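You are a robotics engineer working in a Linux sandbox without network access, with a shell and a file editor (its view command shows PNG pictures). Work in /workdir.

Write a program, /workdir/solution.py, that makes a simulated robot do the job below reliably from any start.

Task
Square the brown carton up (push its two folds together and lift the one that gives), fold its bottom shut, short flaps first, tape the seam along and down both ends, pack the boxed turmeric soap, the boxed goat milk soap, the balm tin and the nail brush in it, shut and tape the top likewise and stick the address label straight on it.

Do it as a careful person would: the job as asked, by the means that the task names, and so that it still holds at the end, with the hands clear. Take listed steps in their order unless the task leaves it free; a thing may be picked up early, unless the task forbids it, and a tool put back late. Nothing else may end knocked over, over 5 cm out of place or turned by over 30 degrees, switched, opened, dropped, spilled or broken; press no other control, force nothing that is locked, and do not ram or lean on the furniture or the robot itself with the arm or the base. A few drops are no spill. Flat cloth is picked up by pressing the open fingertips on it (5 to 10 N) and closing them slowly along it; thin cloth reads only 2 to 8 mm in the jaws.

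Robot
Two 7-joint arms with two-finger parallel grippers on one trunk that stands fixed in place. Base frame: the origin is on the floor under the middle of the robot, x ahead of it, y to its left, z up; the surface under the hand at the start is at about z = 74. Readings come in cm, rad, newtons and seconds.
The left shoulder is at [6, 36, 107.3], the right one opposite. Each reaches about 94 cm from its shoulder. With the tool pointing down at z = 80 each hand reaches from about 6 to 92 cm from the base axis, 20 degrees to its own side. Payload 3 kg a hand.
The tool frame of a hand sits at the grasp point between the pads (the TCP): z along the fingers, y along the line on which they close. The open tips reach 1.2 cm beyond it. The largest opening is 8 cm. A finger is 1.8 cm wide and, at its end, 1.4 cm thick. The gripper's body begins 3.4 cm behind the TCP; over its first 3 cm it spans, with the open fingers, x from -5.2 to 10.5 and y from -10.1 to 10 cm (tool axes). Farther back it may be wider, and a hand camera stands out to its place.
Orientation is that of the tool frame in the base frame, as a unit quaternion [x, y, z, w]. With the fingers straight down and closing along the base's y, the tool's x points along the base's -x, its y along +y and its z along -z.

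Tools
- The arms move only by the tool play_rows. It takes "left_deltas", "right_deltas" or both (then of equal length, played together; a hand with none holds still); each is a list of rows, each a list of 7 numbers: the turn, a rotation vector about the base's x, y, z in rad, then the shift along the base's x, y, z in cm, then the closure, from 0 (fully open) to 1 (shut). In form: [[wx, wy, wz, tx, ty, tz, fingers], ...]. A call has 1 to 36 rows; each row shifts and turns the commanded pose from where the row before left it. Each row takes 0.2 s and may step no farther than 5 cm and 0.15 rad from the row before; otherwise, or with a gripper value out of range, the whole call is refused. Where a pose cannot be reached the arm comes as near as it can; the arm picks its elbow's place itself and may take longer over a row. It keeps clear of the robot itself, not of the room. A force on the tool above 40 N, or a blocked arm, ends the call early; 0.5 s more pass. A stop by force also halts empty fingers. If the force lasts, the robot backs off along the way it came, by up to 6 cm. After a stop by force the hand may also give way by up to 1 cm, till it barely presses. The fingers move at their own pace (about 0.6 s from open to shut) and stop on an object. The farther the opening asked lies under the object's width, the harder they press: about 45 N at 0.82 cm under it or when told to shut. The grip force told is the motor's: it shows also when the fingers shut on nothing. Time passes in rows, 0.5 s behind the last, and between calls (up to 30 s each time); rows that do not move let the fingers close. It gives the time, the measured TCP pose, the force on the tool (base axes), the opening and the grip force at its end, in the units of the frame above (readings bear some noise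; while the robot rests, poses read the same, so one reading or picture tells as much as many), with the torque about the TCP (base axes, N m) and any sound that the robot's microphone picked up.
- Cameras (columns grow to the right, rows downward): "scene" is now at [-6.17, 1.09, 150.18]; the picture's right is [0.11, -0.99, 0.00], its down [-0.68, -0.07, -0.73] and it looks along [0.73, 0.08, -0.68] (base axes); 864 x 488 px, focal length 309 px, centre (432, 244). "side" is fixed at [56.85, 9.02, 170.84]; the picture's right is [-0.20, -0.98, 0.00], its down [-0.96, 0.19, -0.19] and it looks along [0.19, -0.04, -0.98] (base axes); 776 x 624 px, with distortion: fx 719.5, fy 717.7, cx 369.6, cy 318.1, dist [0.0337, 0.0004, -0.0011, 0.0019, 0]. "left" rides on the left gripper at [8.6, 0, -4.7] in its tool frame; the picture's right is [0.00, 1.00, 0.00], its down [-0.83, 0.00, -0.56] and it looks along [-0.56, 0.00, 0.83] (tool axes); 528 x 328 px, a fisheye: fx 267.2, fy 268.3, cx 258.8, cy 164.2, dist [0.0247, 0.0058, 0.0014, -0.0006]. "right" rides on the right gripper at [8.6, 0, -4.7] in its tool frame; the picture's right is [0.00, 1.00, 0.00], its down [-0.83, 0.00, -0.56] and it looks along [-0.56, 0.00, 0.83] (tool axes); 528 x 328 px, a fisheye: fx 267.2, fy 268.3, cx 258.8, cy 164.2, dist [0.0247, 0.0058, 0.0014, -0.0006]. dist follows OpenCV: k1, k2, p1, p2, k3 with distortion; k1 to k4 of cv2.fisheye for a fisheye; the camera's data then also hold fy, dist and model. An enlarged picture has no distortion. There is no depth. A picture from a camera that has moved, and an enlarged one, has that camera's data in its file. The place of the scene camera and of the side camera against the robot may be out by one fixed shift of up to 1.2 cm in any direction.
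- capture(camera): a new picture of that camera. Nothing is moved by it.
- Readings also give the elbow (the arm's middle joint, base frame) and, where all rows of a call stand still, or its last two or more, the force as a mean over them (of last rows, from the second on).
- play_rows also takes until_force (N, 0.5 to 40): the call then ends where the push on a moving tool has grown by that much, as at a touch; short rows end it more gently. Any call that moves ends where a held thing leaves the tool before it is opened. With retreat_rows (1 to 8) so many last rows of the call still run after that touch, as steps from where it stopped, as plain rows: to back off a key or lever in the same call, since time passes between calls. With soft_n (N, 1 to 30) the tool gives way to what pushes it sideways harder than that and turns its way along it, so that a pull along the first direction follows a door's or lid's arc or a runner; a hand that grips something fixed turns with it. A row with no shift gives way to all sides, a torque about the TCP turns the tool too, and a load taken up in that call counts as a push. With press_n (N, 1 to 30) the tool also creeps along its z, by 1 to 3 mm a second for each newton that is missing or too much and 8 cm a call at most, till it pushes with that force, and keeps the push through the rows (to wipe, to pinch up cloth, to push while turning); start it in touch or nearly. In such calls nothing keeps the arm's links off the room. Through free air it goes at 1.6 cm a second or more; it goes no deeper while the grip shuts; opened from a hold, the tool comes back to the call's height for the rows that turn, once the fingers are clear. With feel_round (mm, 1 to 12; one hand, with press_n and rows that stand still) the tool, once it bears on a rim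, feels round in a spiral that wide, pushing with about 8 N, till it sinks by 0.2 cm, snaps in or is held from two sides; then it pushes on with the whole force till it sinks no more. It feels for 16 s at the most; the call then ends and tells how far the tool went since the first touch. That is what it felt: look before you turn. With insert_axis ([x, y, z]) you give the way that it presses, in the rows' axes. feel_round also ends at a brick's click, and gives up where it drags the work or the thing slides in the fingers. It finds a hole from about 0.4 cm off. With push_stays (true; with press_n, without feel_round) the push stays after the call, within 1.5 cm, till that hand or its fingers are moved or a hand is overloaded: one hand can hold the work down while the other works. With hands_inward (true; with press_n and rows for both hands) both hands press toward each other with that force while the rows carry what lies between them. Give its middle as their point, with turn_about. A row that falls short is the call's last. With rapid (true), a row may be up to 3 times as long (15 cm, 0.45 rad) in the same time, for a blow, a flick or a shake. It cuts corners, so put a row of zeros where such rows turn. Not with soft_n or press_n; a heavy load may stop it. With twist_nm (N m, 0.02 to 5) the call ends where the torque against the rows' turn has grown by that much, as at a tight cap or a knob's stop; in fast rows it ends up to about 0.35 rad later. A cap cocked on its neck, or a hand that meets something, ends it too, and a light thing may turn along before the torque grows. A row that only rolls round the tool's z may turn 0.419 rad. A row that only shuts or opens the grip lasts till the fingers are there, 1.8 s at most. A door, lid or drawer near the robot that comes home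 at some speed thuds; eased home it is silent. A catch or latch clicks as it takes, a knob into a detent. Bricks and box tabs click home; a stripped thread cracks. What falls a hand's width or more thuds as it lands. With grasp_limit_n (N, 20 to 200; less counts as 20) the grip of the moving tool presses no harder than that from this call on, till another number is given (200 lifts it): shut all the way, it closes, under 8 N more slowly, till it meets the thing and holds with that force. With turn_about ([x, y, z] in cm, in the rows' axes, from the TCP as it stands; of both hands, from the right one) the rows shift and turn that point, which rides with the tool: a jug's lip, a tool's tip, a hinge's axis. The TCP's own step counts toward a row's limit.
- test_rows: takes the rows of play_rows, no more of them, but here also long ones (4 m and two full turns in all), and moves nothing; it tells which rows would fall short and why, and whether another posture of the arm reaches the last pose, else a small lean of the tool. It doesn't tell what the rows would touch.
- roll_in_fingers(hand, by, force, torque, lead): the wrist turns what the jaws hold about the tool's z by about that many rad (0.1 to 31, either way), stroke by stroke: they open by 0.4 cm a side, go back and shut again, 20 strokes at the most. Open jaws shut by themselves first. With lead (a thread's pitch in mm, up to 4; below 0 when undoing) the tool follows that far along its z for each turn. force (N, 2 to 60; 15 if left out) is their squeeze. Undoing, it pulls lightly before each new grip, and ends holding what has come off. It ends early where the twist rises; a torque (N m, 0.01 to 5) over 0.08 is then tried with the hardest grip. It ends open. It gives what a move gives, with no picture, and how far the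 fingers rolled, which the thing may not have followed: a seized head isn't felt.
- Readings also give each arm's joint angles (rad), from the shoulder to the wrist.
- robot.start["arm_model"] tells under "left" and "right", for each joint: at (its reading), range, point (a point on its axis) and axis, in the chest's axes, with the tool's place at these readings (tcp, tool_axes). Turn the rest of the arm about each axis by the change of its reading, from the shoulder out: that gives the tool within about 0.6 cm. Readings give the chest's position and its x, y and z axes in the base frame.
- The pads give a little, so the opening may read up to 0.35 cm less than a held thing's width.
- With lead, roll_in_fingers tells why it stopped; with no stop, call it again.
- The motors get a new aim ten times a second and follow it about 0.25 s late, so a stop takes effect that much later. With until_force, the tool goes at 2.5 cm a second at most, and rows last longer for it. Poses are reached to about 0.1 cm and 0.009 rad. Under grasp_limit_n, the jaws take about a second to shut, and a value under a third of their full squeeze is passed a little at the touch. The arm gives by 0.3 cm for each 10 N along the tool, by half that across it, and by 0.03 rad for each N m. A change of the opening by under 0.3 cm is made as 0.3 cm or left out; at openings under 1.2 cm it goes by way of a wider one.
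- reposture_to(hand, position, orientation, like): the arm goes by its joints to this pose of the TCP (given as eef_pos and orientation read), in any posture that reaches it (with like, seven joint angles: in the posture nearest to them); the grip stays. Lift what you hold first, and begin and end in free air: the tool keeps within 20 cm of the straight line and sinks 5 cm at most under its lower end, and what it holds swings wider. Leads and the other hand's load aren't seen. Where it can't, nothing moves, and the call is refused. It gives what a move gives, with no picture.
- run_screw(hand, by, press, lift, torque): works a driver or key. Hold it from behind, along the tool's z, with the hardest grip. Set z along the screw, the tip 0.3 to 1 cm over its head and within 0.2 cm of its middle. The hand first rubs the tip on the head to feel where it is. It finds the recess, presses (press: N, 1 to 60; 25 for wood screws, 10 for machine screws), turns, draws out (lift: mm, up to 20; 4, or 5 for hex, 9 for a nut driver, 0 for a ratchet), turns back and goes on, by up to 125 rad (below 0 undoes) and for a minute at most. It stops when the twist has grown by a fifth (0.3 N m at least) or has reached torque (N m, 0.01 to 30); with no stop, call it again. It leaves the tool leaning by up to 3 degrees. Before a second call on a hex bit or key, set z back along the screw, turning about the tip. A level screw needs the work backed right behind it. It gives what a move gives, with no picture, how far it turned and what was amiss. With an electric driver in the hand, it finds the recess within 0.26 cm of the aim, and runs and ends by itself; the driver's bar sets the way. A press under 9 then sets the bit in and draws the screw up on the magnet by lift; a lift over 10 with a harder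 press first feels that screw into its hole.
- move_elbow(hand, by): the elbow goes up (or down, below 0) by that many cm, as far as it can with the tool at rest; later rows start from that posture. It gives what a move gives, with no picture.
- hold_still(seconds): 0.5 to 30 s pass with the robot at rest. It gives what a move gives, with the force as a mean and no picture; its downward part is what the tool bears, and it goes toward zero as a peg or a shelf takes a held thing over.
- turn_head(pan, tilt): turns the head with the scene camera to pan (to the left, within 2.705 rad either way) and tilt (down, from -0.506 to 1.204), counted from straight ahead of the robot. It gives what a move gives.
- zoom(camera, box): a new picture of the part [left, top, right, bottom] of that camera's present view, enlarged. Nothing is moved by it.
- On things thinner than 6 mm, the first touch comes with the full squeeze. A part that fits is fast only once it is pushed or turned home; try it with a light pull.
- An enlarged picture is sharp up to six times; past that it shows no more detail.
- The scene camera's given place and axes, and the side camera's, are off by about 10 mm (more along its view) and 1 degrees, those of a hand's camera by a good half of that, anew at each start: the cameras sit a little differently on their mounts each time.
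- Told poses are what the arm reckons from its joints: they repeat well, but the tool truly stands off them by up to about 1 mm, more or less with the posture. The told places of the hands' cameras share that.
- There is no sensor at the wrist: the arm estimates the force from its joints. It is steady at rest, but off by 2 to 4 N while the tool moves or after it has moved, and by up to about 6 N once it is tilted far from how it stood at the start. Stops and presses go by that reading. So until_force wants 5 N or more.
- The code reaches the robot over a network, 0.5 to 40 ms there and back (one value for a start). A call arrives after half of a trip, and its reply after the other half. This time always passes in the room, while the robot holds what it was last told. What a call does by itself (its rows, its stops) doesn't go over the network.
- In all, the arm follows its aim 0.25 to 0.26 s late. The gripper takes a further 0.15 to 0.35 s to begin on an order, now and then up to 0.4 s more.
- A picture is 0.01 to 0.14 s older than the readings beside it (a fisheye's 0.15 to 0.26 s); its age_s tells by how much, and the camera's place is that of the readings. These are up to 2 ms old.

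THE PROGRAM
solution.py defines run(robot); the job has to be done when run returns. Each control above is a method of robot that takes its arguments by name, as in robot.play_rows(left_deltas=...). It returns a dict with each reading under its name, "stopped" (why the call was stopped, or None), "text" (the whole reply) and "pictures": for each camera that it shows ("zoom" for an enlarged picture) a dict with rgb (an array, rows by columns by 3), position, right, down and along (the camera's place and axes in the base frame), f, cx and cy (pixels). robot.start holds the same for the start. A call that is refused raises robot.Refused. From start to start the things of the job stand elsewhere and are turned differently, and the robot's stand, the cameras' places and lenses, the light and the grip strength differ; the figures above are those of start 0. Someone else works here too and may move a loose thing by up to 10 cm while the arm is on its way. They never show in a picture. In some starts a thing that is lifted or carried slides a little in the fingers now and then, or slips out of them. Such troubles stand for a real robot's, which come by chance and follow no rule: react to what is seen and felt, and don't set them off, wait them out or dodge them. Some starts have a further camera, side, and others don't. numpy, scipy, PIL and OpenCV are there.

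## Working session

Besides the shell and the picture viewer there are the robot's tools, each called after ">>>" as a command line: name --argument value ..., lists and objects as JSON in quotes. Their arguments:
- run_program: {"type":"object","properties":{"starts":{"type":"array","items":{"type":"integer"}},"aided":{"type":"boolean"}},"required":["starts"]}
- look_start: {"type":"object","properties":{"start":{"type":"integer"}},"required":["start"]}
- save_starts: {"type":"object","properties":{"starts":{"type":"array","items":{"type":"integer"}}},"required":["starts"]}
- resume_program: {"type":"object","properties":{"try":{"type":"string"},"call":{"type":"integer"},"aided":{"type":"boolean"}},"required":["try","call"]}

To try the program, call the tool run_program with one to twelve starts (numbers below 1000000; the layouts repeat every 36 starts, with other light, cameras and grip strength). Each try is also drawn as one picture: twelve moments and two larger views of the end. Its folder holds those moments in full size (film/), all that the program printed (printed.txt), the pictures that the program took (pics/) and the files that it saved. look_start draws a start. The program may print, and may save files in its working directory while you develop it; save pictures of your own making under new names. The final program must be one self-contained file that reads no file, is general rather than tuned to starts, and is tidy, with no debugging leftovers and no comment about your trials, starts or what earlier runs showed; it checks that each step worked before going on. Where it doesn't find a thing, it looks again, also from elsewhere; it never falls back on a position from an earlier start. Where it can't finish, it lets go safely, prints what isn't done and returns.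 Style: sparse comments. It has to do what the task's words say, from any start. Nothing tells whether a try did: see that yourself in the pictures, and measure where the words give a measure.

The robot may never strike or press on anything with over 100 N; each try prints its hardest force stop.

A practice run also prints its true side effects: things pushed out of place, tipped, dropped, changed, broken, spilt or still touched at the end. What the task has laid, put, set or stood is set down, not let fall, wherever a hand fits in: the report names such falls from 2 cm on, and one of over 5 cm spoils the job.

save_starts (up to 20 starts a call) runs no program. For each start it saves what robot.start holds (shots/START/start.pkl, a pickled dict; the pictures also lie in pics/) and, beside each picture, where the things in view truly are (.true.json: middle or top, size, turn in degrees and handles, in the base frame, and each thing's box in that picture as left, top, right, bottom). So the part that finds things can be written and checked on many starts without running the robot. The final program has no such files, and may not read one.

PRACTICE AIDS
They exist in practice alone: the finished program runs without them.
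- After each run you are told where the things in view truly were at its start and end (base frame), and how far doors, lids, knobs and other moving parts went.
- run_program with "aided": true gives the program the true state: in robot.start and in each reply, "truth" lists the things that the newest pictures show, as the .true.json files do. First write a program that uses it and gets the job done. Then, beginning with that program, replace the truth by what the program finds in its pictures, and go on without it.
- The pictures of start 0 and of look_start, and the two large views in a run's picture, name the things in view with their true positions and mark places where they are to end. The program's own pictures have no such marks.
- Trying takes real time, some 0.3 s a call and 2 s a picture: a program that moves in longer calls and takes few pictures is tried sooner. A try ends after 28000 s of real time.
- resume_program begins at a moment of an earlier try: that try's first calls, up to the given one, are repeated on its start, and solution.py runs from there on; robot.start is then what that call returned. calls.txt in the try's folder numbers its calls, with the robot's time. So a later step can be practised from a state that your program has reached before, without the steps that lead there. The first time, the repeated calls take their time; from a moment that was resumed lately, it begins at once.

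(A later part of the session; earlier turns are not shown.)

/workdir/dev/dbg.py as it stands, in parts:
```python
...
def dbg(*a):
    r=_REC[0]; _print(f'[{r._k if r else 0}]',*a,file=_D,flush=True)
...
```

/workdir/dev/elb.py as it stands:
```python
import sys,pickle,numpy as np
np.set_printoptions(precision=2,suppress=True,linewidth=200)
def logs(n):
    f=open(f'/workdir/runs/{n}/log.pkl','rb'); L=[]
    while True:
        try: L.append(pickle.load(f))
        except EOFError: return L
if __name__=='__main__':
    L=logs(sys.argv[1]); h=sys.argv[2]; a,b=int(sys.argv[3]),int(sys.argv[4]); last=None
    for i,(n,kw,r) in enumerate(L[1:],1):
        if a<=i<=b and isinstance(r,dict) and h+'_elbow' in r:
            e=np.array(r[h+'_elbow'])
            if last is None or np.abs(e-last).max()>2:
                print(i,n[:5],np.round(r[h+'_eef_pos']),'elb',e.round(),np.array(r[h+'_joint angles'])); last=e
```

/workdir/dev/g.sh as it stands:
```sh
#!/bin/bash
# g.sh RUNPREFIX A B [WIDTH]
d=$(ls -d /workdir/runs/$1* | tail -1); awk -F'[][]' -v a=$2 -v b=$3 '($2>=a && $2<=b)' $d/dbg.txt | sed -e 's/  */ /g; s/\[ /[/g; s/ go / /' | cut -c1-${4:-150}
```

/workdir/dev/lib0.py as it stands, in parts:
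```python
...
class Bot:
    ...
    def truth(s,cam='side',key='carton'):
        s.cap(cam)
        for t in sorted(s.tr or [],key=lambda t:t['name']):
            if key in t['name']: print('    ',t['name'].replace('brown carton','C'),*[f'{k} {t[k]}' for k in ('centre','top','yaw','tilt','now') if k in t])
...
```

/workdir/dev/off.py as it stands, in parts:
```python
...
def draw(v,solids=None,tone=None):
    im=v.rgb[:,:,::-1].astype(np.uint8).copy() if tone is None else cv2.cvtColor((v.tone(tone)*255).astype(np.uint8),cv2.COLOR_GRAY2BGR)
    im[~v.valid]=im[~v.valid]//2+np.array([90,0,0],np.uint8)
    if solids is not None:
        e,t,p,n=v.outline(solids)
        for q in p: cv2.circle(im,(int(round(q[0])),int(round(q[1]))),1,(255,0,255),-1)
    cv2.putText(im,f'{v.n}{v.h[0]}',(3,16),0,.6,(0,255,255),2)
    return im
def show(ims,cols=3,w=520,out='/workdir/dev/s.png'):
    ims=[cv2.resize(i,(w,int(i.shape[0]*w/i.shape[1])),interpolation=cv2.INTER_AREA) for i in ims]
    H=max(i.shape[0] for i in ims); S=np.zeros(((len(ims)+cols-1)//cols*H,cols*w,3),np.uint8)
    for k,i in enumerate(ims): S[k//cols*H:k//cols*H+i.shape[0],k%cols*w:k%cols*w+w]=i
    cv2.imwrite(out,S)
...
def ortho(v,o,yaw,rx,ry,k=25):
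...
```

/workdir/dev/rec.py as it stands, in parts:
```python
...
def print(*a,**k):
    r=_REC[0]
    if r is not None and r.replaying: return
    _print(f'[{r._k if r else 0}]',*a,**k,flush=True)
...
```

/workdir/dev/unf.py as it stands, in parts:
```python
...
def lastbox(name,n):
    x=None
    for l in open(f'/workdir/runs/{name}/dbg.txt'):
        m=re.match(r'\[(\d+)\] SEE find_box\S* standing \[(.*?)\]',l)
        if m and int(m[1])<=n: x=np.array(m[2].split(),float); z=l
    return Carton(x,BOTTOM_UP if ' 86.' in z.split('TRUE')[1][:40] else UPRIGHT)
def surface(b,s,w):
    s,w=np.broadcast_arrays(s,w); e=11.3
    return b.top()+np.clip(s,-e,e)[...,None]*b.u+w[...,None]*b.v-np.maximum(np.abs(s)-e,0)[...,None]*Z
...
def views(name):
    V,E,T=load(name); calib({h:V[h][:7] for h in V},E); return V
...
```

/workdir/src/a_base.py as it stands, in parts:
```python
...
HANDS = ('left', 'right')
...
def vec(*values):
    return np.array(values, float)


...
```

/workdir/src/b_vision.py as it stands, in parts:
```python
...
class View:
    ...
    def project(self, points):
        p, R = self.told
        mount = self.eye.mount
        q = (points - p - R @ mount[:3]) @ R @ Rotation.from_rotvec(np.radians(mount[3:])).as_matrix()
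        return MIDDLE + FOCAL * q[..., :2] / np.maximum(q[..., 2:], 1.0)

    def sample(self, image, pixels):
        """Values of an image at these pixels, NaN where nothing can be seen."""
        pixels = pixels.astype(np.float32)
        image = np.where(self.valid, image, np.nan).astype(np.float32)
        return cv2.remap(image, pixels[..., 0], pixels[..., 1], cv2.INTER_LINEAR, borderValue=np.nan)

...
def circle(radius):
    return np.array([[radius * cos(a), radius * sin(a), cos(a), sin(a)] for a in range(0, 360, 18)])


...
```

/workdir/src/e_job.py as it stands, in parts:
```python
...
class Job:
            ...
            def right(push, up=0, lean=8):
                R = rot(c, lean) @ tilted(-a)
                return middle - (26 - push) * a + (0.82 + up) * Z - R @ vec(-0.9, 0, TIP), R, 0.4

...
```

```bash
cd /workdir; cat > dev/t.py <<'E'
import sys; sys.path.insert(0,'/workdir/dev')
from unf import *
V=views('068_start8')
v=[v for v in V['left'] if v.n==131][0]; b=lastbox('068_start8',131)
r=v.reply; p=np.array(r['right_eef_pos']); R=Rotation.from_quat(r['right_orientation']).as_matrix()
k=25; a=np.arange(-12*k,12*k)/k; c=np.arange(4*k,-24*k,-1)/k
P=p+a[None,:,None]*b.u+c[:,None,None]*Z
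uv=v.project(P).astype(np.float32); im=cv2.remap(v.rgb[:,:,::-1].astype(np.uint8),uv[...,0],uv[...,1],cv2.INTER_CUBIC)
cv2.circle(im,(int((12+-3.45)*k),int((4+18.3)*k)),int(1.15*k),(0,255,0),1)
g=[v for v in V['right'] if 116<v.n<126][-1]
t=g.truth['red tape gun']; print(t)
o=ortho(g,vec(*t['handles'][0][:2],78.5),t['yaw'],(-10,28),(-8,10),20)
show([im,o],2,600)
E
python3 dev/t.py
```

```text
{'name': 'red tape gun', 'centre': [74.0, -33.4, 77.4], 'size': [30.7, 12.5, 5.8], 'yaw': 5.0, 'tilt': 0, 'foot_top_z': [74.5, 80.3], 'handles': [[64.9, -35.9, 77.4]]}
```

View /workdir/dev/s.png

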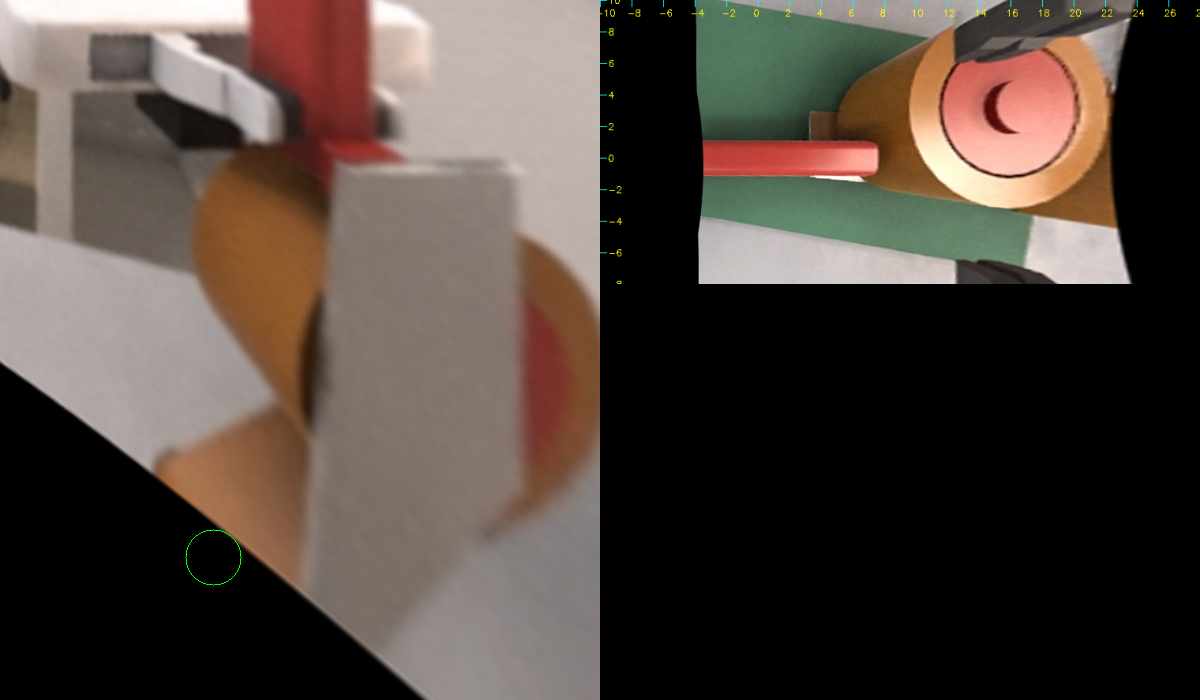

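```bash
cd /workdir; for r in 046 047; do grep -B16 -A3 snap runs/${r}_start26/printed.txt | cut -c1-62; grep -n -A4 "for be in" runs/${r}_start26/solution.py | cut -c1-150 | head -6; grep -n "for z in (-" -A1 runs/${r}_start26/solution.py | cut -c1-120| head -3; done; cat > dev/t.py <<'E'
import sys; sys.path.insert(0,'/workdir/dev')
from unf import *
V=views('068_start8')
ims=[]
for g in V['right'][1:7]+[v for v in V['right'] if 116<v.n<126][:1]:
    ims.append(ortho(g,vec(64.9,-35.9,77.4),5,(10,28),(-8,10),20))
show(ims,4,300)
E
python3 dev/t.py
```

```text
[114] 0 F [-2.9   1.48  7.2 ] M -0.14 w 2.2 Fl [-6.07  0.87 12
[115]    >> heard: rip
[116] -5 F [-2.64  1.66  7.4 ] M -0.26 w 2.2 Fl [-6.16  0.84 1
[117]    >> heard: rip, rip
[118] -10 F [-3.93  2.72  6.1 ] M -0.45 w 2.18 Fl [-6.35  1.09
[121] corner F [-3.17  3.6  -0.7 ] M 0.09 w 2.2 Fl [-6.07  0.5
[121] [ 0.03 -0.12  0.7   2.69  2.56  1.15 -0.72]
[123] -13.1 F [-5.01  2.16 -1.6 ] M 0.13 w 2.2 Fl [-7.23  0.91
[125] -12.8 F [-6.67  4.04  0.1 ] M 0.30 w 2.2 Fl [-6.32  0.68
[126]    >> heard: rip
[127] -12.5 F [-10.06   3.14  -0.1 ] M 0.56 w 2.2 Fl [-2.44 -0
[129] -12.3 F [-10.6    3.18   1.1 ] M 0.68 w 2.2 Fl [-0.67 -0
[130]    >> heard: rip
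[131] -4 F [-8.65  2.34  0.7 ] M 0.67 w 2.2 Fl [-0.67 -0.85 13
[133] -7 F [-8.89  3.74 -1.4 ] M 0.65 w 2.2 Fl [-0.7  -0.75 13
[136] 40 F [-6.87  3.66 -2.1 ] M 0.47 w 2.21 Fl [-0.38 -0.44 1
[137]    >> heard: snap
[138] 48 F [-8.97  1.71  0.7 ] M 0.36 w 2.21 Fl [-0.86 -0.28 1
[140] 54 F [-13.21   1.49   1.5 ] M 0.66 w 2.21 Fl [ 1.14 -0.2
[142] 60 F [-15.42   1.51   7.4 ] M 0.77 w 2.21 Fl [ 2.5   0.7
275:    for be in (40,48,54,60,66):
276-        b.go(right=gun(a-.3,-7,be),v=1,w=.05); st(be)
277-    b.go(right=gun(-17,-7,60),v=.6); st('away'); b.look('scene',G-11*u+zt*Z,16); b.look('side',G+zt*Z,18)
278-def clasp(G,a,pitch,half,gam=45):
279-    f=np.cross(a,Z); t,g=np.radians([pitch,gam]); w=-Z*np.cos(t)+f*np.sin(t); o={}
272:    for z in (-4,-7):
273-        b.go(right=gun(a,z,28),v=.5); st(z)
[117]    >> heard: rip, rip
[118] -10 F [-2.93  1.89  5.7 ] M -0.53 w 2.18 Fl [-4.36  0.79
[121] corner F [-4.22  1.99 -1.4 ] M 0.12 w 2.2 Fl [-3.5   0.7
[121] [ 0.03 -0.12  0.7   2.69  2.56  1.15 -0.73]
[123] -13.1 F [-5.01  1.84 -2.  ] M 0.14 w 2.2 Fl [-4.48  1.17
[124]    >> heard: rip
[125] -12.8 F [-6.98  1.41 -1.1 ] M 0.26 w 2.2 Fl [-4.1   0.98
[127] -12.5 F [-9.72  2.73 -1.7 ] M 0.52 w 2.2 Fl [-3.42 -0.16
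[129] -12.3 F [-11.08   2.39  -0.4 ] M 0.66 w 2.2 Fl [-1.59 -0
[130]    >> heard: rip
[131] -4 F [-8.99  3.07 -2.6 ] M 0.64 w 2.2 Fl [-1.33 -0.43 10
[132]    >> heard: rip
[133] -7 F [-8.64  2.66 -1.4 ] M 0.68 w 2.2 Fl [-1.99 -0.33 11
[136] 40 F [-5.21  1.46 -3.9 ] M 0.34 w 2.21 Fl [-1.71 -0.24 1
[138] 44 F [-6.11  3.27 -1.6 ] M 0.43 w 2.21 Fl [-1.2  -0.18 1
[140] 47 F [-6.22  1.34 -2.4 ] M 0.36 w 2.21 Fl [-2.31 -0.33 1
[141]    >> heard: snap
[142] 50 F [-9.88  1.94 -1.1 ] M 0.49 w 2.21 Fl [-1.49 -0.27 1
[144] away F [-4.4  3.2 -2.5] M 0.10 w 2.21 Fl [-2.02  0.08 11
[151] done th 87.4 kB90 fB90 fT2 lB94 rB91 | in [67.2, -4.3, 9
276:    for be in (40,44,47,50,53):
277-        b.go(right=gun(a-.3,-7,be),v=1,w=.05); snap='snap' in b.last['text']; st(be)
278-        if snap: break
279-    b.go(right=gun(-16,-6,be),v=.6); st('away')
280-    p,R=gun(-16,-2,be)
273:    for z in (-4,-7):
274-        b.go(right=gun(a,z,28),v=.5); st(z)
```

View /workdir/dev/s.png

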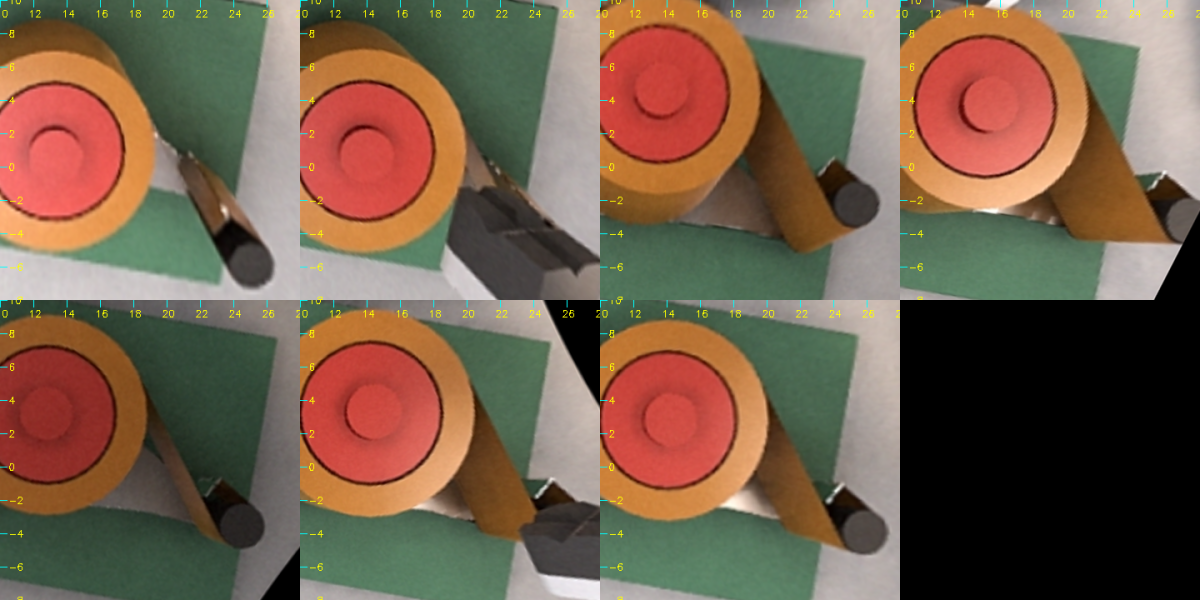

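```bash
cd /workdir; cat > dev/t.py <<'E'
import sys,glob,re,collections; sys.path.insert(0,'/workdir/dev')
from elb import logs
C=collections.Counter(); ex={}
for d in sorted(glob.glob('/workdir/runs/*/log.pkl')):
    try: L=logs(d.split('/')[-2])
    except Exception as e: continue
    for nm,kw,r in L[1:]:
        if isinstance(r,tuple): k='REF '+re.sub(r'[-\d.]+','#',r[1])[:150]; C[k]+=1; continue
        if r.get('stopped'): k='STOP '+re.sub(r'[-\d.]+','#',str(r['stopped']))[:230]; C[k]+=1
        for l in r['text'].split('\n'):
            if nm!='capture' and nm!='zoom' and not l.startswith(('t:','left_','right_','chest','head','left joints allow','right joints allow','stops so','truth')): C[nm[:4]+' '+re.sub(r'[-\d.]+','#',l)[:170]]+=1
for k,n in C.most_common(45): print(n,k)
E
python3 dev/t.py
```

```text
98 play heard: rip
33 move left hand out of reach, approached as far as the arm can: row #
25 play right hand out of reach, approached as far as the arm can: row # (row #: the arm is stretched; short by # cm and # rad)
22 play heard: rip, rip
16 STOP stopped in row # (left hand): the force on the tool passed its limit at # N (the readings are from after the stop); the commanded pose is now the measured one
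16 play stopped in row # (left hand): the force on the tool passed its limit at # N (the readings are from after the stop); the commanded pose is now the measured one
11 play heard: snap
9 STOP stopped in row # (right hand): the force on the tool changed by as much as was asked; the commanded pose now lies on the row's line, as far along as the tool got
9 play stopped in row # (right hand): the force on the tool changed by as much as was asked; the commanded pose now lies on the row's line, as far along as the tool got
8 STOP stopped in row # (right hand): the force on the tool passed its limit at # N (the readings are from after the stop); the commanded pose is now the measured one
8 play stopped in row # (right hand): the force on the tool passed its limit at # N (the readings are from after the stop); the commanded pose is now the measured one
7 play the left forearm leant on something, up to # N
7 play hardest press of base, trunk or arm so far: # N
6 play right hand out of reach, approached as far as the arm can: row # (row #: the arm would meet the robot's body; short by # cm and # rad)
6 play right hand out of reach, approached as far as the arm can: row # (row #: joint # at its end (# is at the shoulder); short by # cm and # rad)
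6 play left hand out of reach, approached as far as the arm can: row # (row #: the arm is stretched; short by # cm and # rad)
3 STOP stopped in row # (left hand): the arm was blocked; the commanded pose is now the measured one
3 play stopped in row # (left hand): the arm was blocked; the commanded pose is now the measured one
3 play heard: snap, rip
2 play right hand out of reach, approached as far as the arm can: row # (row #: the arm would meet the other arm; short by # cm and # rad)
2 play left hand out of reach, approached as far as the arm can: row # (row #: joint #, # at its end (# is at the shoulder); short by # cm and # rad)
2 play left hand out of reach, approached as far as the arm can: row # (row #: the arm would meet the other arm; short by # cm and # rad)
2 STOP stopped in row # (left hand): the arm was blocked (forearm on something outside); the commanded pose is now the measured one
2 play stopped in row # (left hand): the arm was blocked (forearm on something outside); the commanded pose is now the measured one
2 play heard: rip, rip, rip, rip, rip
2 play right hand out of reach, approached as far as the arm can: row # (row #: joint #, # at its end (# is at the shoulder); short by # cm and # rad)
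1 STOP stopped in row # (left hand): the force on the tool changed by as much as was asked; the commanded pose now lies on the row's line, as far along as the tool got
1 play stopped in row # (left hand): the force on the tool changed by as much as was asked; the commanded pose now lies on the row's line, as far along as the tool got
1 hold the left forearm leant on something, up to # N
1 play heard: thud, thud
```

```bash
cd /workdir; cat > dev/t.py <<'E'
import sys,re; sys.path.insert(0,'/workdir/dev')
from elb import *
name=sys.argv[1]; L=logs(name); W={}
for l in open(f'/workdir/runs/{name}/dbg.txt'):
    m=re.match(r'\[(\d+)\]\s+go (\S*)',l)
    if m: W[int(m[1])]=m[2]
last=None
for i,(n,kw,r) in enumerate(L[1:],1):
    if isinstance(r,dict) and 'left_elbow' in r:
        e=np.array(r['left_elbow']); q=np.array(r['left_joint angles'])
        if (e[1]>float(sys.argv[2]) or n=='move_elbow') and (last is None or np.abs(e-last).max()>1.5 or n=='move_elbow'):
            print(i,n[:4],W.get(i,''),np.round(r['left_eef_pos']),'elb',e.round(),q[:3],len(kw.get('left_deltas',[]))); last=e
E
python3 dev/t.py 066_start8 40
```

```text
105 move  [ 69.   4. 107.] elb [ 28.  29. 130.] [0.13 0.55 0.46] 0
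106 play fold_long_flaps:821 [ 70.  13. 102.] elb [ 30.  41. 128.] [-0.42  0.66  0.71] 7
107 move  [ 70.  13. 102.] elb [ 30.  40. 129.] [-0.34  0.62  0.59] 0
171 play tape:1000 [ 68.  12. 103.] elb [ 29.  43. 129.] [-0.58  0.69  1.02] 14
181 move  [ 69.   4. 107.] elb [ 27.  27. 131.] [0.31 0.52 0.21] 0
183 move  [71. 11. 96.] elb [ 35.  37. 122.] [-0.1   0.84  0.24] 0
212 move  [ 54.  36. 104.] elb [  9.  34. 140.] [-0.33 -0.17  0.33] 0
329 move  [ 69.   4. 103.] elb [ 29.  30. 130.] [0.09 0.58 0.5 ] 0
331 move  [69. 12. 96.] elb [ 28.  32. 131.] [0.04 0.52 0.32] 0
375 play tape:988 [68.  1. 87.] elb [ 37.  41. 118.] [-0.38  1.1   1.  ] 23
390 play tape:1000 [68. 12. 96.] elb [ 32.  47. 123.] [-0.67  0.94  1.15] 14
425 play label:1118 [ 54.  32. 102.] elb [ 10.  47. 138.] [ 1.23 -0.41 -1.13] 14
```

```bash
cd /workdir; dev/g.sh 066_start8 400 436 130; cat > dev/t.py <<'E'
import sys; sys.path.insert(0,'/workdir/dev')
from unf import *
V=views('066_start8')
vs=sorted([v for h in HANDS for v in V[h] if v.n>400],key=lambda v:v.n)
show([draw(v) for v in vs],3,460)
E
python3 dev/t.py
```

```text
[400] label:1090 t705.1 r [53.87 -35.93 104.23] F[0 -1 -2] w8.01
[401] find_label:1076 t707.5 l [77.4 12.65 101.76] F[-1 0 2] w7.98 e27 >> left hand out of reach, approached as far as the arm can
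[403] SEE find_label:1076 label [86.36 23.75 -4.85 81.56] 1.02 | TRUE [86.3, 23.6, 81.5] yaw -95.0 tilt 0 
[404] label:1098 t714.7 l [77.75 24.41 82.5 ] F[0 3 2] w3.17 e29
[405] label:1099 t716.4 l [81.29 24.17 82.37] F[-1 3 1] w3.17 e29
[406] label:1100 t718.3 l [81.6 24.07 83.53] F[0 4 1] w1.56 e29
[407] label:1101 t719.5 l [81.82 24.15 83.96] F[2 3 2] w0.03 e29
[408] label:1102 t720.2 l [81.8 24.15 83.95] F[2 3 3] w0.03 e29
[409] label:1103 t725.1 l [75.7 24.6 96.2] F[0 1 0] w0.03 e30
[412] find_box:601 t728.5 r [63.21 -12.93 102.87] F[0 -1 -4] w0.0
[414] SEE find_box:601 standing [65.93 -4.59 -18.06 89.58 60.32 67.95 84.27 88.81] 0.81 | TRUE in [65.9, -4.5, 74.8] yaw -18.0 th 
[415] label:1107 t732.9 l [65.21 -0.24 98.65] F[0 2 0] w0.03 e19 r [69.22 -20.43 98.02] F[2 -1 -1] w0.0
[419] label:1110 t738.9 l [62.83 0.5 86.79] F[0 2 1] w0.03 e17
[420] label:1111 t741.0 r [71.26 -2.87 88.74] F[0 -1 -1] w0.0
[421] label:1112 t743.1 r [71.21 -2.8 85.68] F[-4 -4 9] w0.0
[422] label:1115 t744.4 l [63.52 0.2 87.54] F[0 3 0] w2.03 e17
[423] label:1116 t747.5 l [58.72 1.8 88.02] F[0 3 1] w2.03 e18
[424] label:1117 t749.0 l [57.62 10.61 94.87] F[0 2 2] w2.03 e26
[425] label:1118 t752.9 l [54.4 31.99 102.34] F[0 3 1] w7.98 e47 r [71.13 -2.78 87.38] F[0 -2 -2] w0.0 >> the left forearm leant o
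[426] label:1120 t754.8 r [67.1 -0.91 86.36] F[2 1 0] w0.0
[427] label:1121 t758.0 r [67.14 -0.95 87.85] F[0 -1 -2] w0.0
[428] label:1120 t759.6 r [63.52 0.26 86.4 ] F[2 -1 0] w0.0
[429] label:1121 t762.8 r [63.53 0.23 87.86] F[2 0 -1] w0.0
[430] label:1122 t764.1 r [63.58 0.23 99.03] F[0 -1 0] w0.0
[431] find_box:601 t767.6 l [68.72 3.8 102.91] F[0 1 1] w0.0 e36 r [63.25 -12.98 102.86] F[-1 -1 -1] w0.0
[434] SEE find_box:601 standing [65.78 -4.49 -17.99 89.76 62.03 62.56 78.64 87.93] 0.88 | TRUE mid [65.75 -4.45 79. ] front [68.1,
[434] DONE label 768.6
[435] t772.6 l [53.96 36.07 104. ] F[0 1 1] w7.96 e48 r [54.03 -36.04 103.84] F[0 0 -1] w8.01
```

View /workdir/dev/s.png

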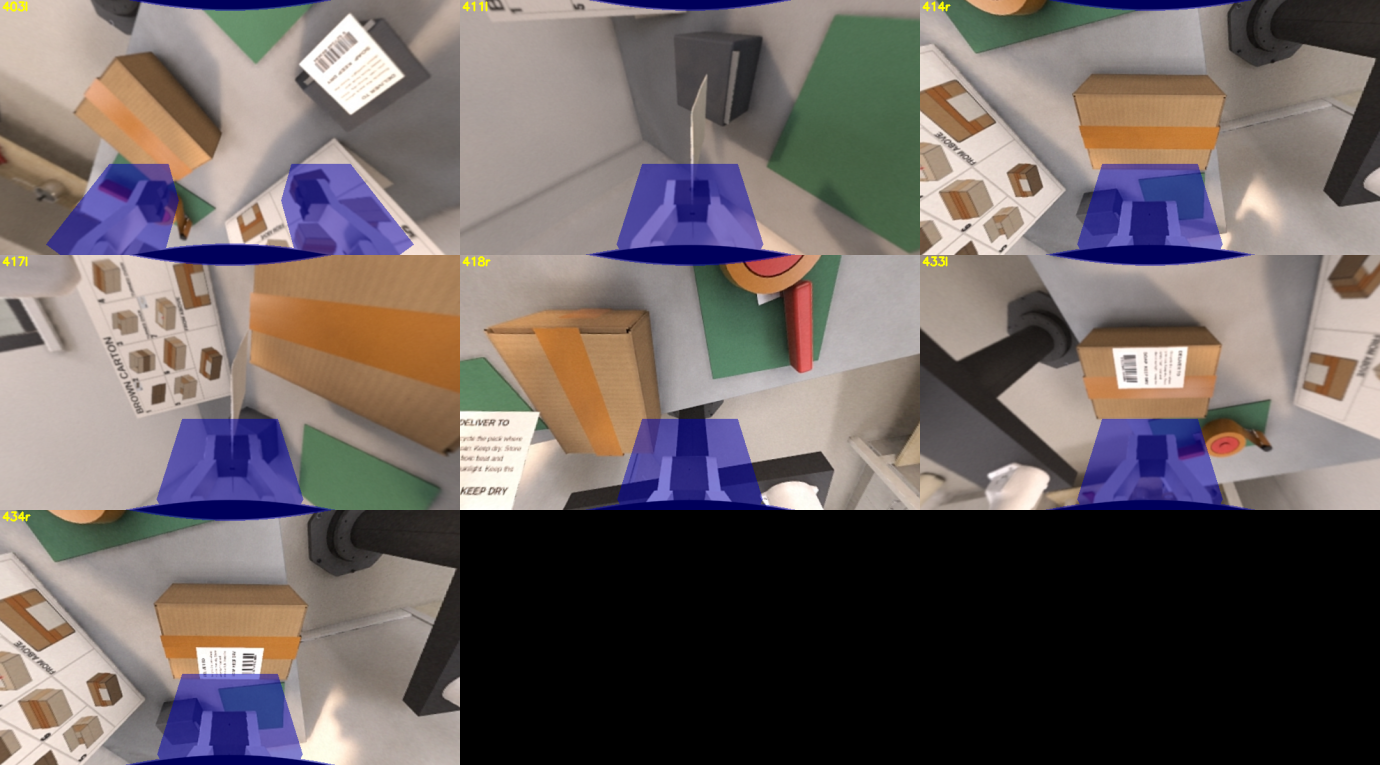

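```bash
cd /workdir; python3 - <<'E'
from PIL import Image
import glob
a=Image.open('runs/066_start8/pics/'+sorted(x.split('/')[-1] for x in glob.glob('runs/066_start8/pics/*right.png'))[-1]).crop((0,40,180,328)).resize((450,720),Image.LANCZOS)
b=Image.open('start0/pics/000_side.png'); print(b.size)
S=Image.new('RGB',(450+b.size[0],720)); S.paste(a,(0,0)); S.paste(b,(450,0)); S.save('dev/s.png')
E
```

```text
(776, 624)
```

View /workdir/dev/s.png

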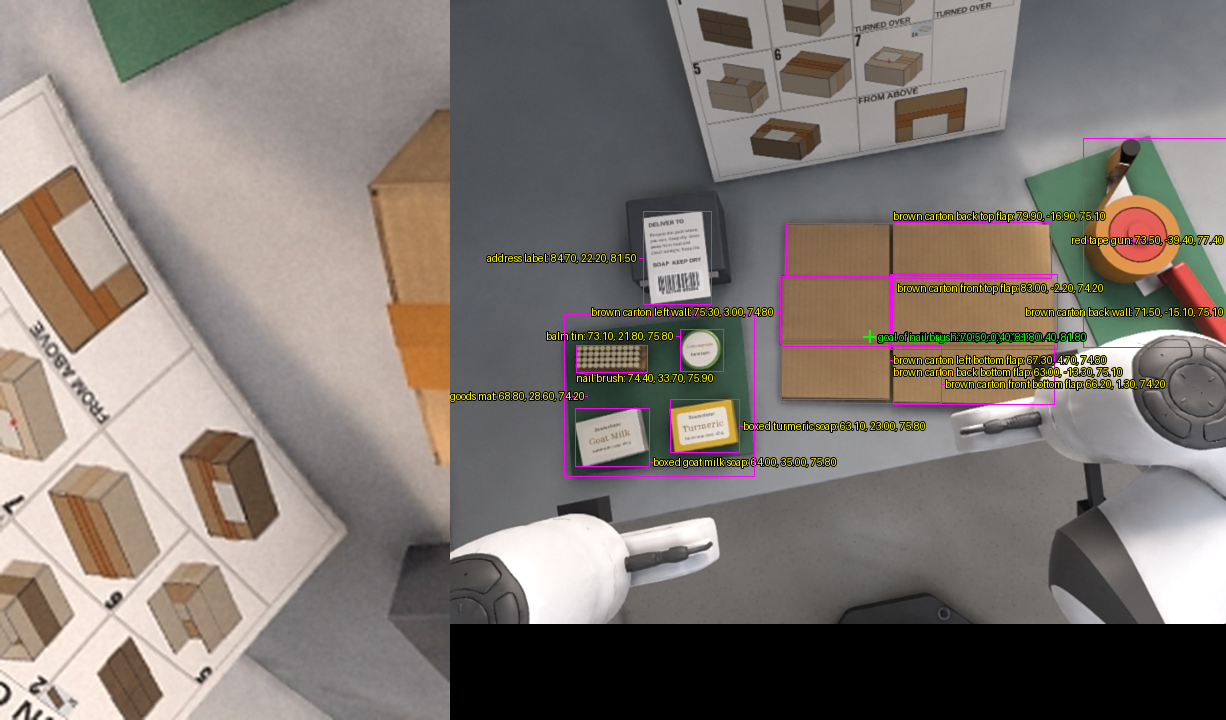

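```bash
cd /workdir; grep -h "SEE find_box" runs/066_start8/dbg.txt runs/066_start21/dbg.txt runs/062_start21/dbg.txt| sed -e 's/  */ /g; s/SEE find_box:[0-9]* standing//; s/TRUE.*th/TRUE th/' | cut -c1-150; cat > dev/t.py <<'E'
import sys; sys.path.insert(0,'/workdir/dev')
from unf import *
def prof(b,v,s):
    hue=v.channels[0]-v.channels[1]
    f=lambda w: np.nanmean(v.sample(hue,v.project(surface(b,s[:,None],np.array(w)[None]))),1)
    return f([-1,0,1])-np.fmax(f([3.6,4.3,5]),f([-3.6,-4.3,-5]))
import warnings; warnings.simplefilter('ignore')
for name in ('067_start8','068_start8'):
    V=views(name); l,r=V['left'][-1],V['right'][-1]; b=lastbox(name,l.n)
    print('near',prof(b,l,-11.3-np.arange(1,8.))); print('far',prof(b,r,11.3+np.arange(1,8.)))
    for v in (l,r,V['left'][-2],V['right'][-2]): print('top',v.n,prof(b,v,np.arange(-10,11.,2)))
E
python3 dev/t.py
```

```text
[82]  [ 65.85 -4.18 -17.57 92.69 0.04 0.5 0.38 0.69] 0.95 | TRUE th 87.5 kB0 kT0 fB1 fT0 lB0 rB0
[94]  [ 66.32 -4.29 -18.25 91.64 37.38 37.44 0.44 0.52] 0.89 | TRUE th 88.4 kB0 kT0 fB1 fT2 lB35 rB35
[104]  [ 66.35 -4.36 -17.76 90.38 78.04 77.72 0.63 0.27] 0.94 | TRUE th 89.8 kB0 kT1 fB1 fT1 lB93 lT0 rB92
[115]  [ 66.34 -4.37 -17.66 90.53 76.08 75.24 50.89 50.83] 0.86 | TRUE th 89.5 kB51 kT1 fB51 fT1 lB93 lT0 rB92
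[128]  [ 66.34 -4.39 -17.61 90.53 74.97 74.16 51.28 53.53] 0.89 | TRUE th 89.5 kB51 fB51 fT1 lB93 lT0 rB92
[180]  [ 66.45 -4.43 -16.77 90.48 56.93 52.71 79.82 80.14] 0.90 | TRUE th 89.5 kB90 kT1 fB90 fT1 lB93 rB92
[196]  [ 66.03 -3.93 -16.73 89.63 0.24 0.01 0.65 2.1 ] 0.96 | TRUE th 89.5 kB90 kT1 fB90 fT1 lT0 rT0
[210]  [ 66.07 -3.86 -16.88 89.51 -4.29 -5.96 -52.62 -54.17] 0.83 | TRUE th 89.5 kB90 kT-54 fB90 fT-55 lT-6 rT-4
[306]  [ 65.87 -4.65 -17.59 89.55 -4.3 -5.88 -52.37 -54.59] 0.82 | TRUE th 89.5 kB90 kT-54 fB90 fT-55 lT-6 rT-4
[318]  [ 65.96 -4.64 -17.7 89.51 35.11 35.92 -52.33 -54.18] 0.88 | TRUE th 89.5 kB90 kT-54 fB90 fT-54 lT34 rT35
[328]  [ 65.91 -4.67 -18.04 89.51 74.48 77.37 -52.78 -53.69] 0.90 | TRUE th 89.5 kB90 kT-54 fB90 fT-54 lT91 rT91
[340]  [ 65.9 -4.59 -17.97 89.6 73.02 76.07 50.02 49.52] 0.93 | TRUE th 89.5 kB90 kT49 fB90 fT49 lB90 lT91 rT91
[353]  [ 65.93 -4.56 -17.92 89.58 72.06 74.68 50.44 49.12] 0.90 | TRUE th 89.5 kT49 fB90 fT49 lT91 rT91
[399]  [ 65.94 -4.58 -17.96 89.81 64.8 70.7 89.22 88.81] 0.83 | TRUE th 89.5 kB90 kT90 fB90 fT90 lB90 lT91 rT91
[414]  [ 65.93 -4.59 -18.06 89.58 60.32 67.95 84.27 88.81] 0.81 | TRUE th 89.5 kB90 kT90 fT90 lB90 lT91 rT91
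[434]  [ 65.78 -4.49 -17.99 89.76 62.03 62.56 78.64 87.93] 0.88 | TRUE th 89.5 kB90 kT90 fB90 fT90 lB90 lT91 rT91
[82]  [ 65.82 -3.82 -17.65 92.06 -0.16 -0.18 2.15 1.21] 0.86 | TRUE th 87.6 kB0 kT-0 fB0 fT0 lB0 rB0
[94]  [ 64.19 -3.47 -18.45 91.79 37.08 39.83 0.76 1.05] 0.74 | TRUE th 88.2 kB0 kT1 fB0 fT0 lB36 rB2
[104]  [ 61.76 -3.95 -24.18 89.78 78.58 85.15 0.77 0.6 ] 0.78 | TRUE th 90.1 kB0 kT1 fB-0 fT-0 lB39 rB1
[115]  [ 61.7 -3.43 -24.27 89.85 56.41 64.46 1.65 2.47] 0.76 | TRUE th 89.9 kB1 kT0 fB1 fT1 lB39 rB1
[126]  [ 61.63 -2.76 -24.23 89.72 36.22 46.25 1.95 2.24] 0.76 | TRUE th 90.1 kB1 kT1 fB1 fT1 lB39 rB1
[137]  [ 61.64 -2.21 -24.39 89.84 3.25 32.36 2.26 2.45] 0.64 | TRUE th 90.0 kB1 kT0 fB1 fT1 lB39 rB1
[82]  [ 65.73 -4.05 -17.86 92.71 -0.15 -0.33 -0.14 1.37] 0.88 | TRUE th 87.0 kB-0 kT-0 fB0 fT0 lB0 rB0
[94]  [ 65.9 -4.12 -17.89 92.29 34.83 35.05 0.91 0.68] 0.88 | TRUE th 87.5 kB-0 kT0 fB0 fT2 lB36 rB35
[103]  [ 65.88 -4.2 -17.38 90.67 82.63 79.13 0.45 0.63] 0.92 | TRUE th 89.0 kB-0 kT1 fB-0 fT1 lB94 lT-0 rB93
[111]  [ 65.82 -4.24 -17.31 90.61 82.63 78.72 49.01 50.1 ] 0.91 | TRUE th 89.1 kB51 kT1 fB50 fT1 lB94 rB93 rT-0
near [ 0.68  0.67  0.66  0.41 -0.01  0.   -0.01]
far [-0.04 -0.04 -0.04  0.12  0.37  0.34  0.32]
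top 402 [ 0.05  0.04 -0.03 -0.1  -0.16 -0.15 -0.04  0.12  0.22  0.23  0.29]
top 403 [ nan  nan  nan  nan  nan  nan 0.35 0.33 0.36 0.36 0.41]
top 398 [ 0.3   0.29  0.27  0.23  0.13  0.06 -0.01 -0.06 -0.07 -0.07  0.03]
top 399 [0.6  0.59 0.58 0.6  0.6  0.61 0.63 0.59 0.61 0.59 0.6 ]
near [ 0.72  0.7   0.69  0.68  0.69  0.43 -0.  ]
far [ 0.57  0.55  0.52  0.49  0.48  0.25 -0.03]
top 188 [-0.02 -0.08 -0.13 -0.18 -0.23 -0.25 -0.29 -0.32 -0.32 -0.26 -0.1 ]
top 189 [ nan  nan  nan  nan  nan  nan 0.32 0.34 0.35 0.38 0.42]
top 184 [ 0.25  0.22  0.2   0.12  0.02 -0.08 -0.12 -0.15 -0.14 -0.09  0.08]
top 185 [0.58 0.6  0.57 0.59 0.58 0.61 0.59 0.59 0.59 0.58 0.6 ]
```

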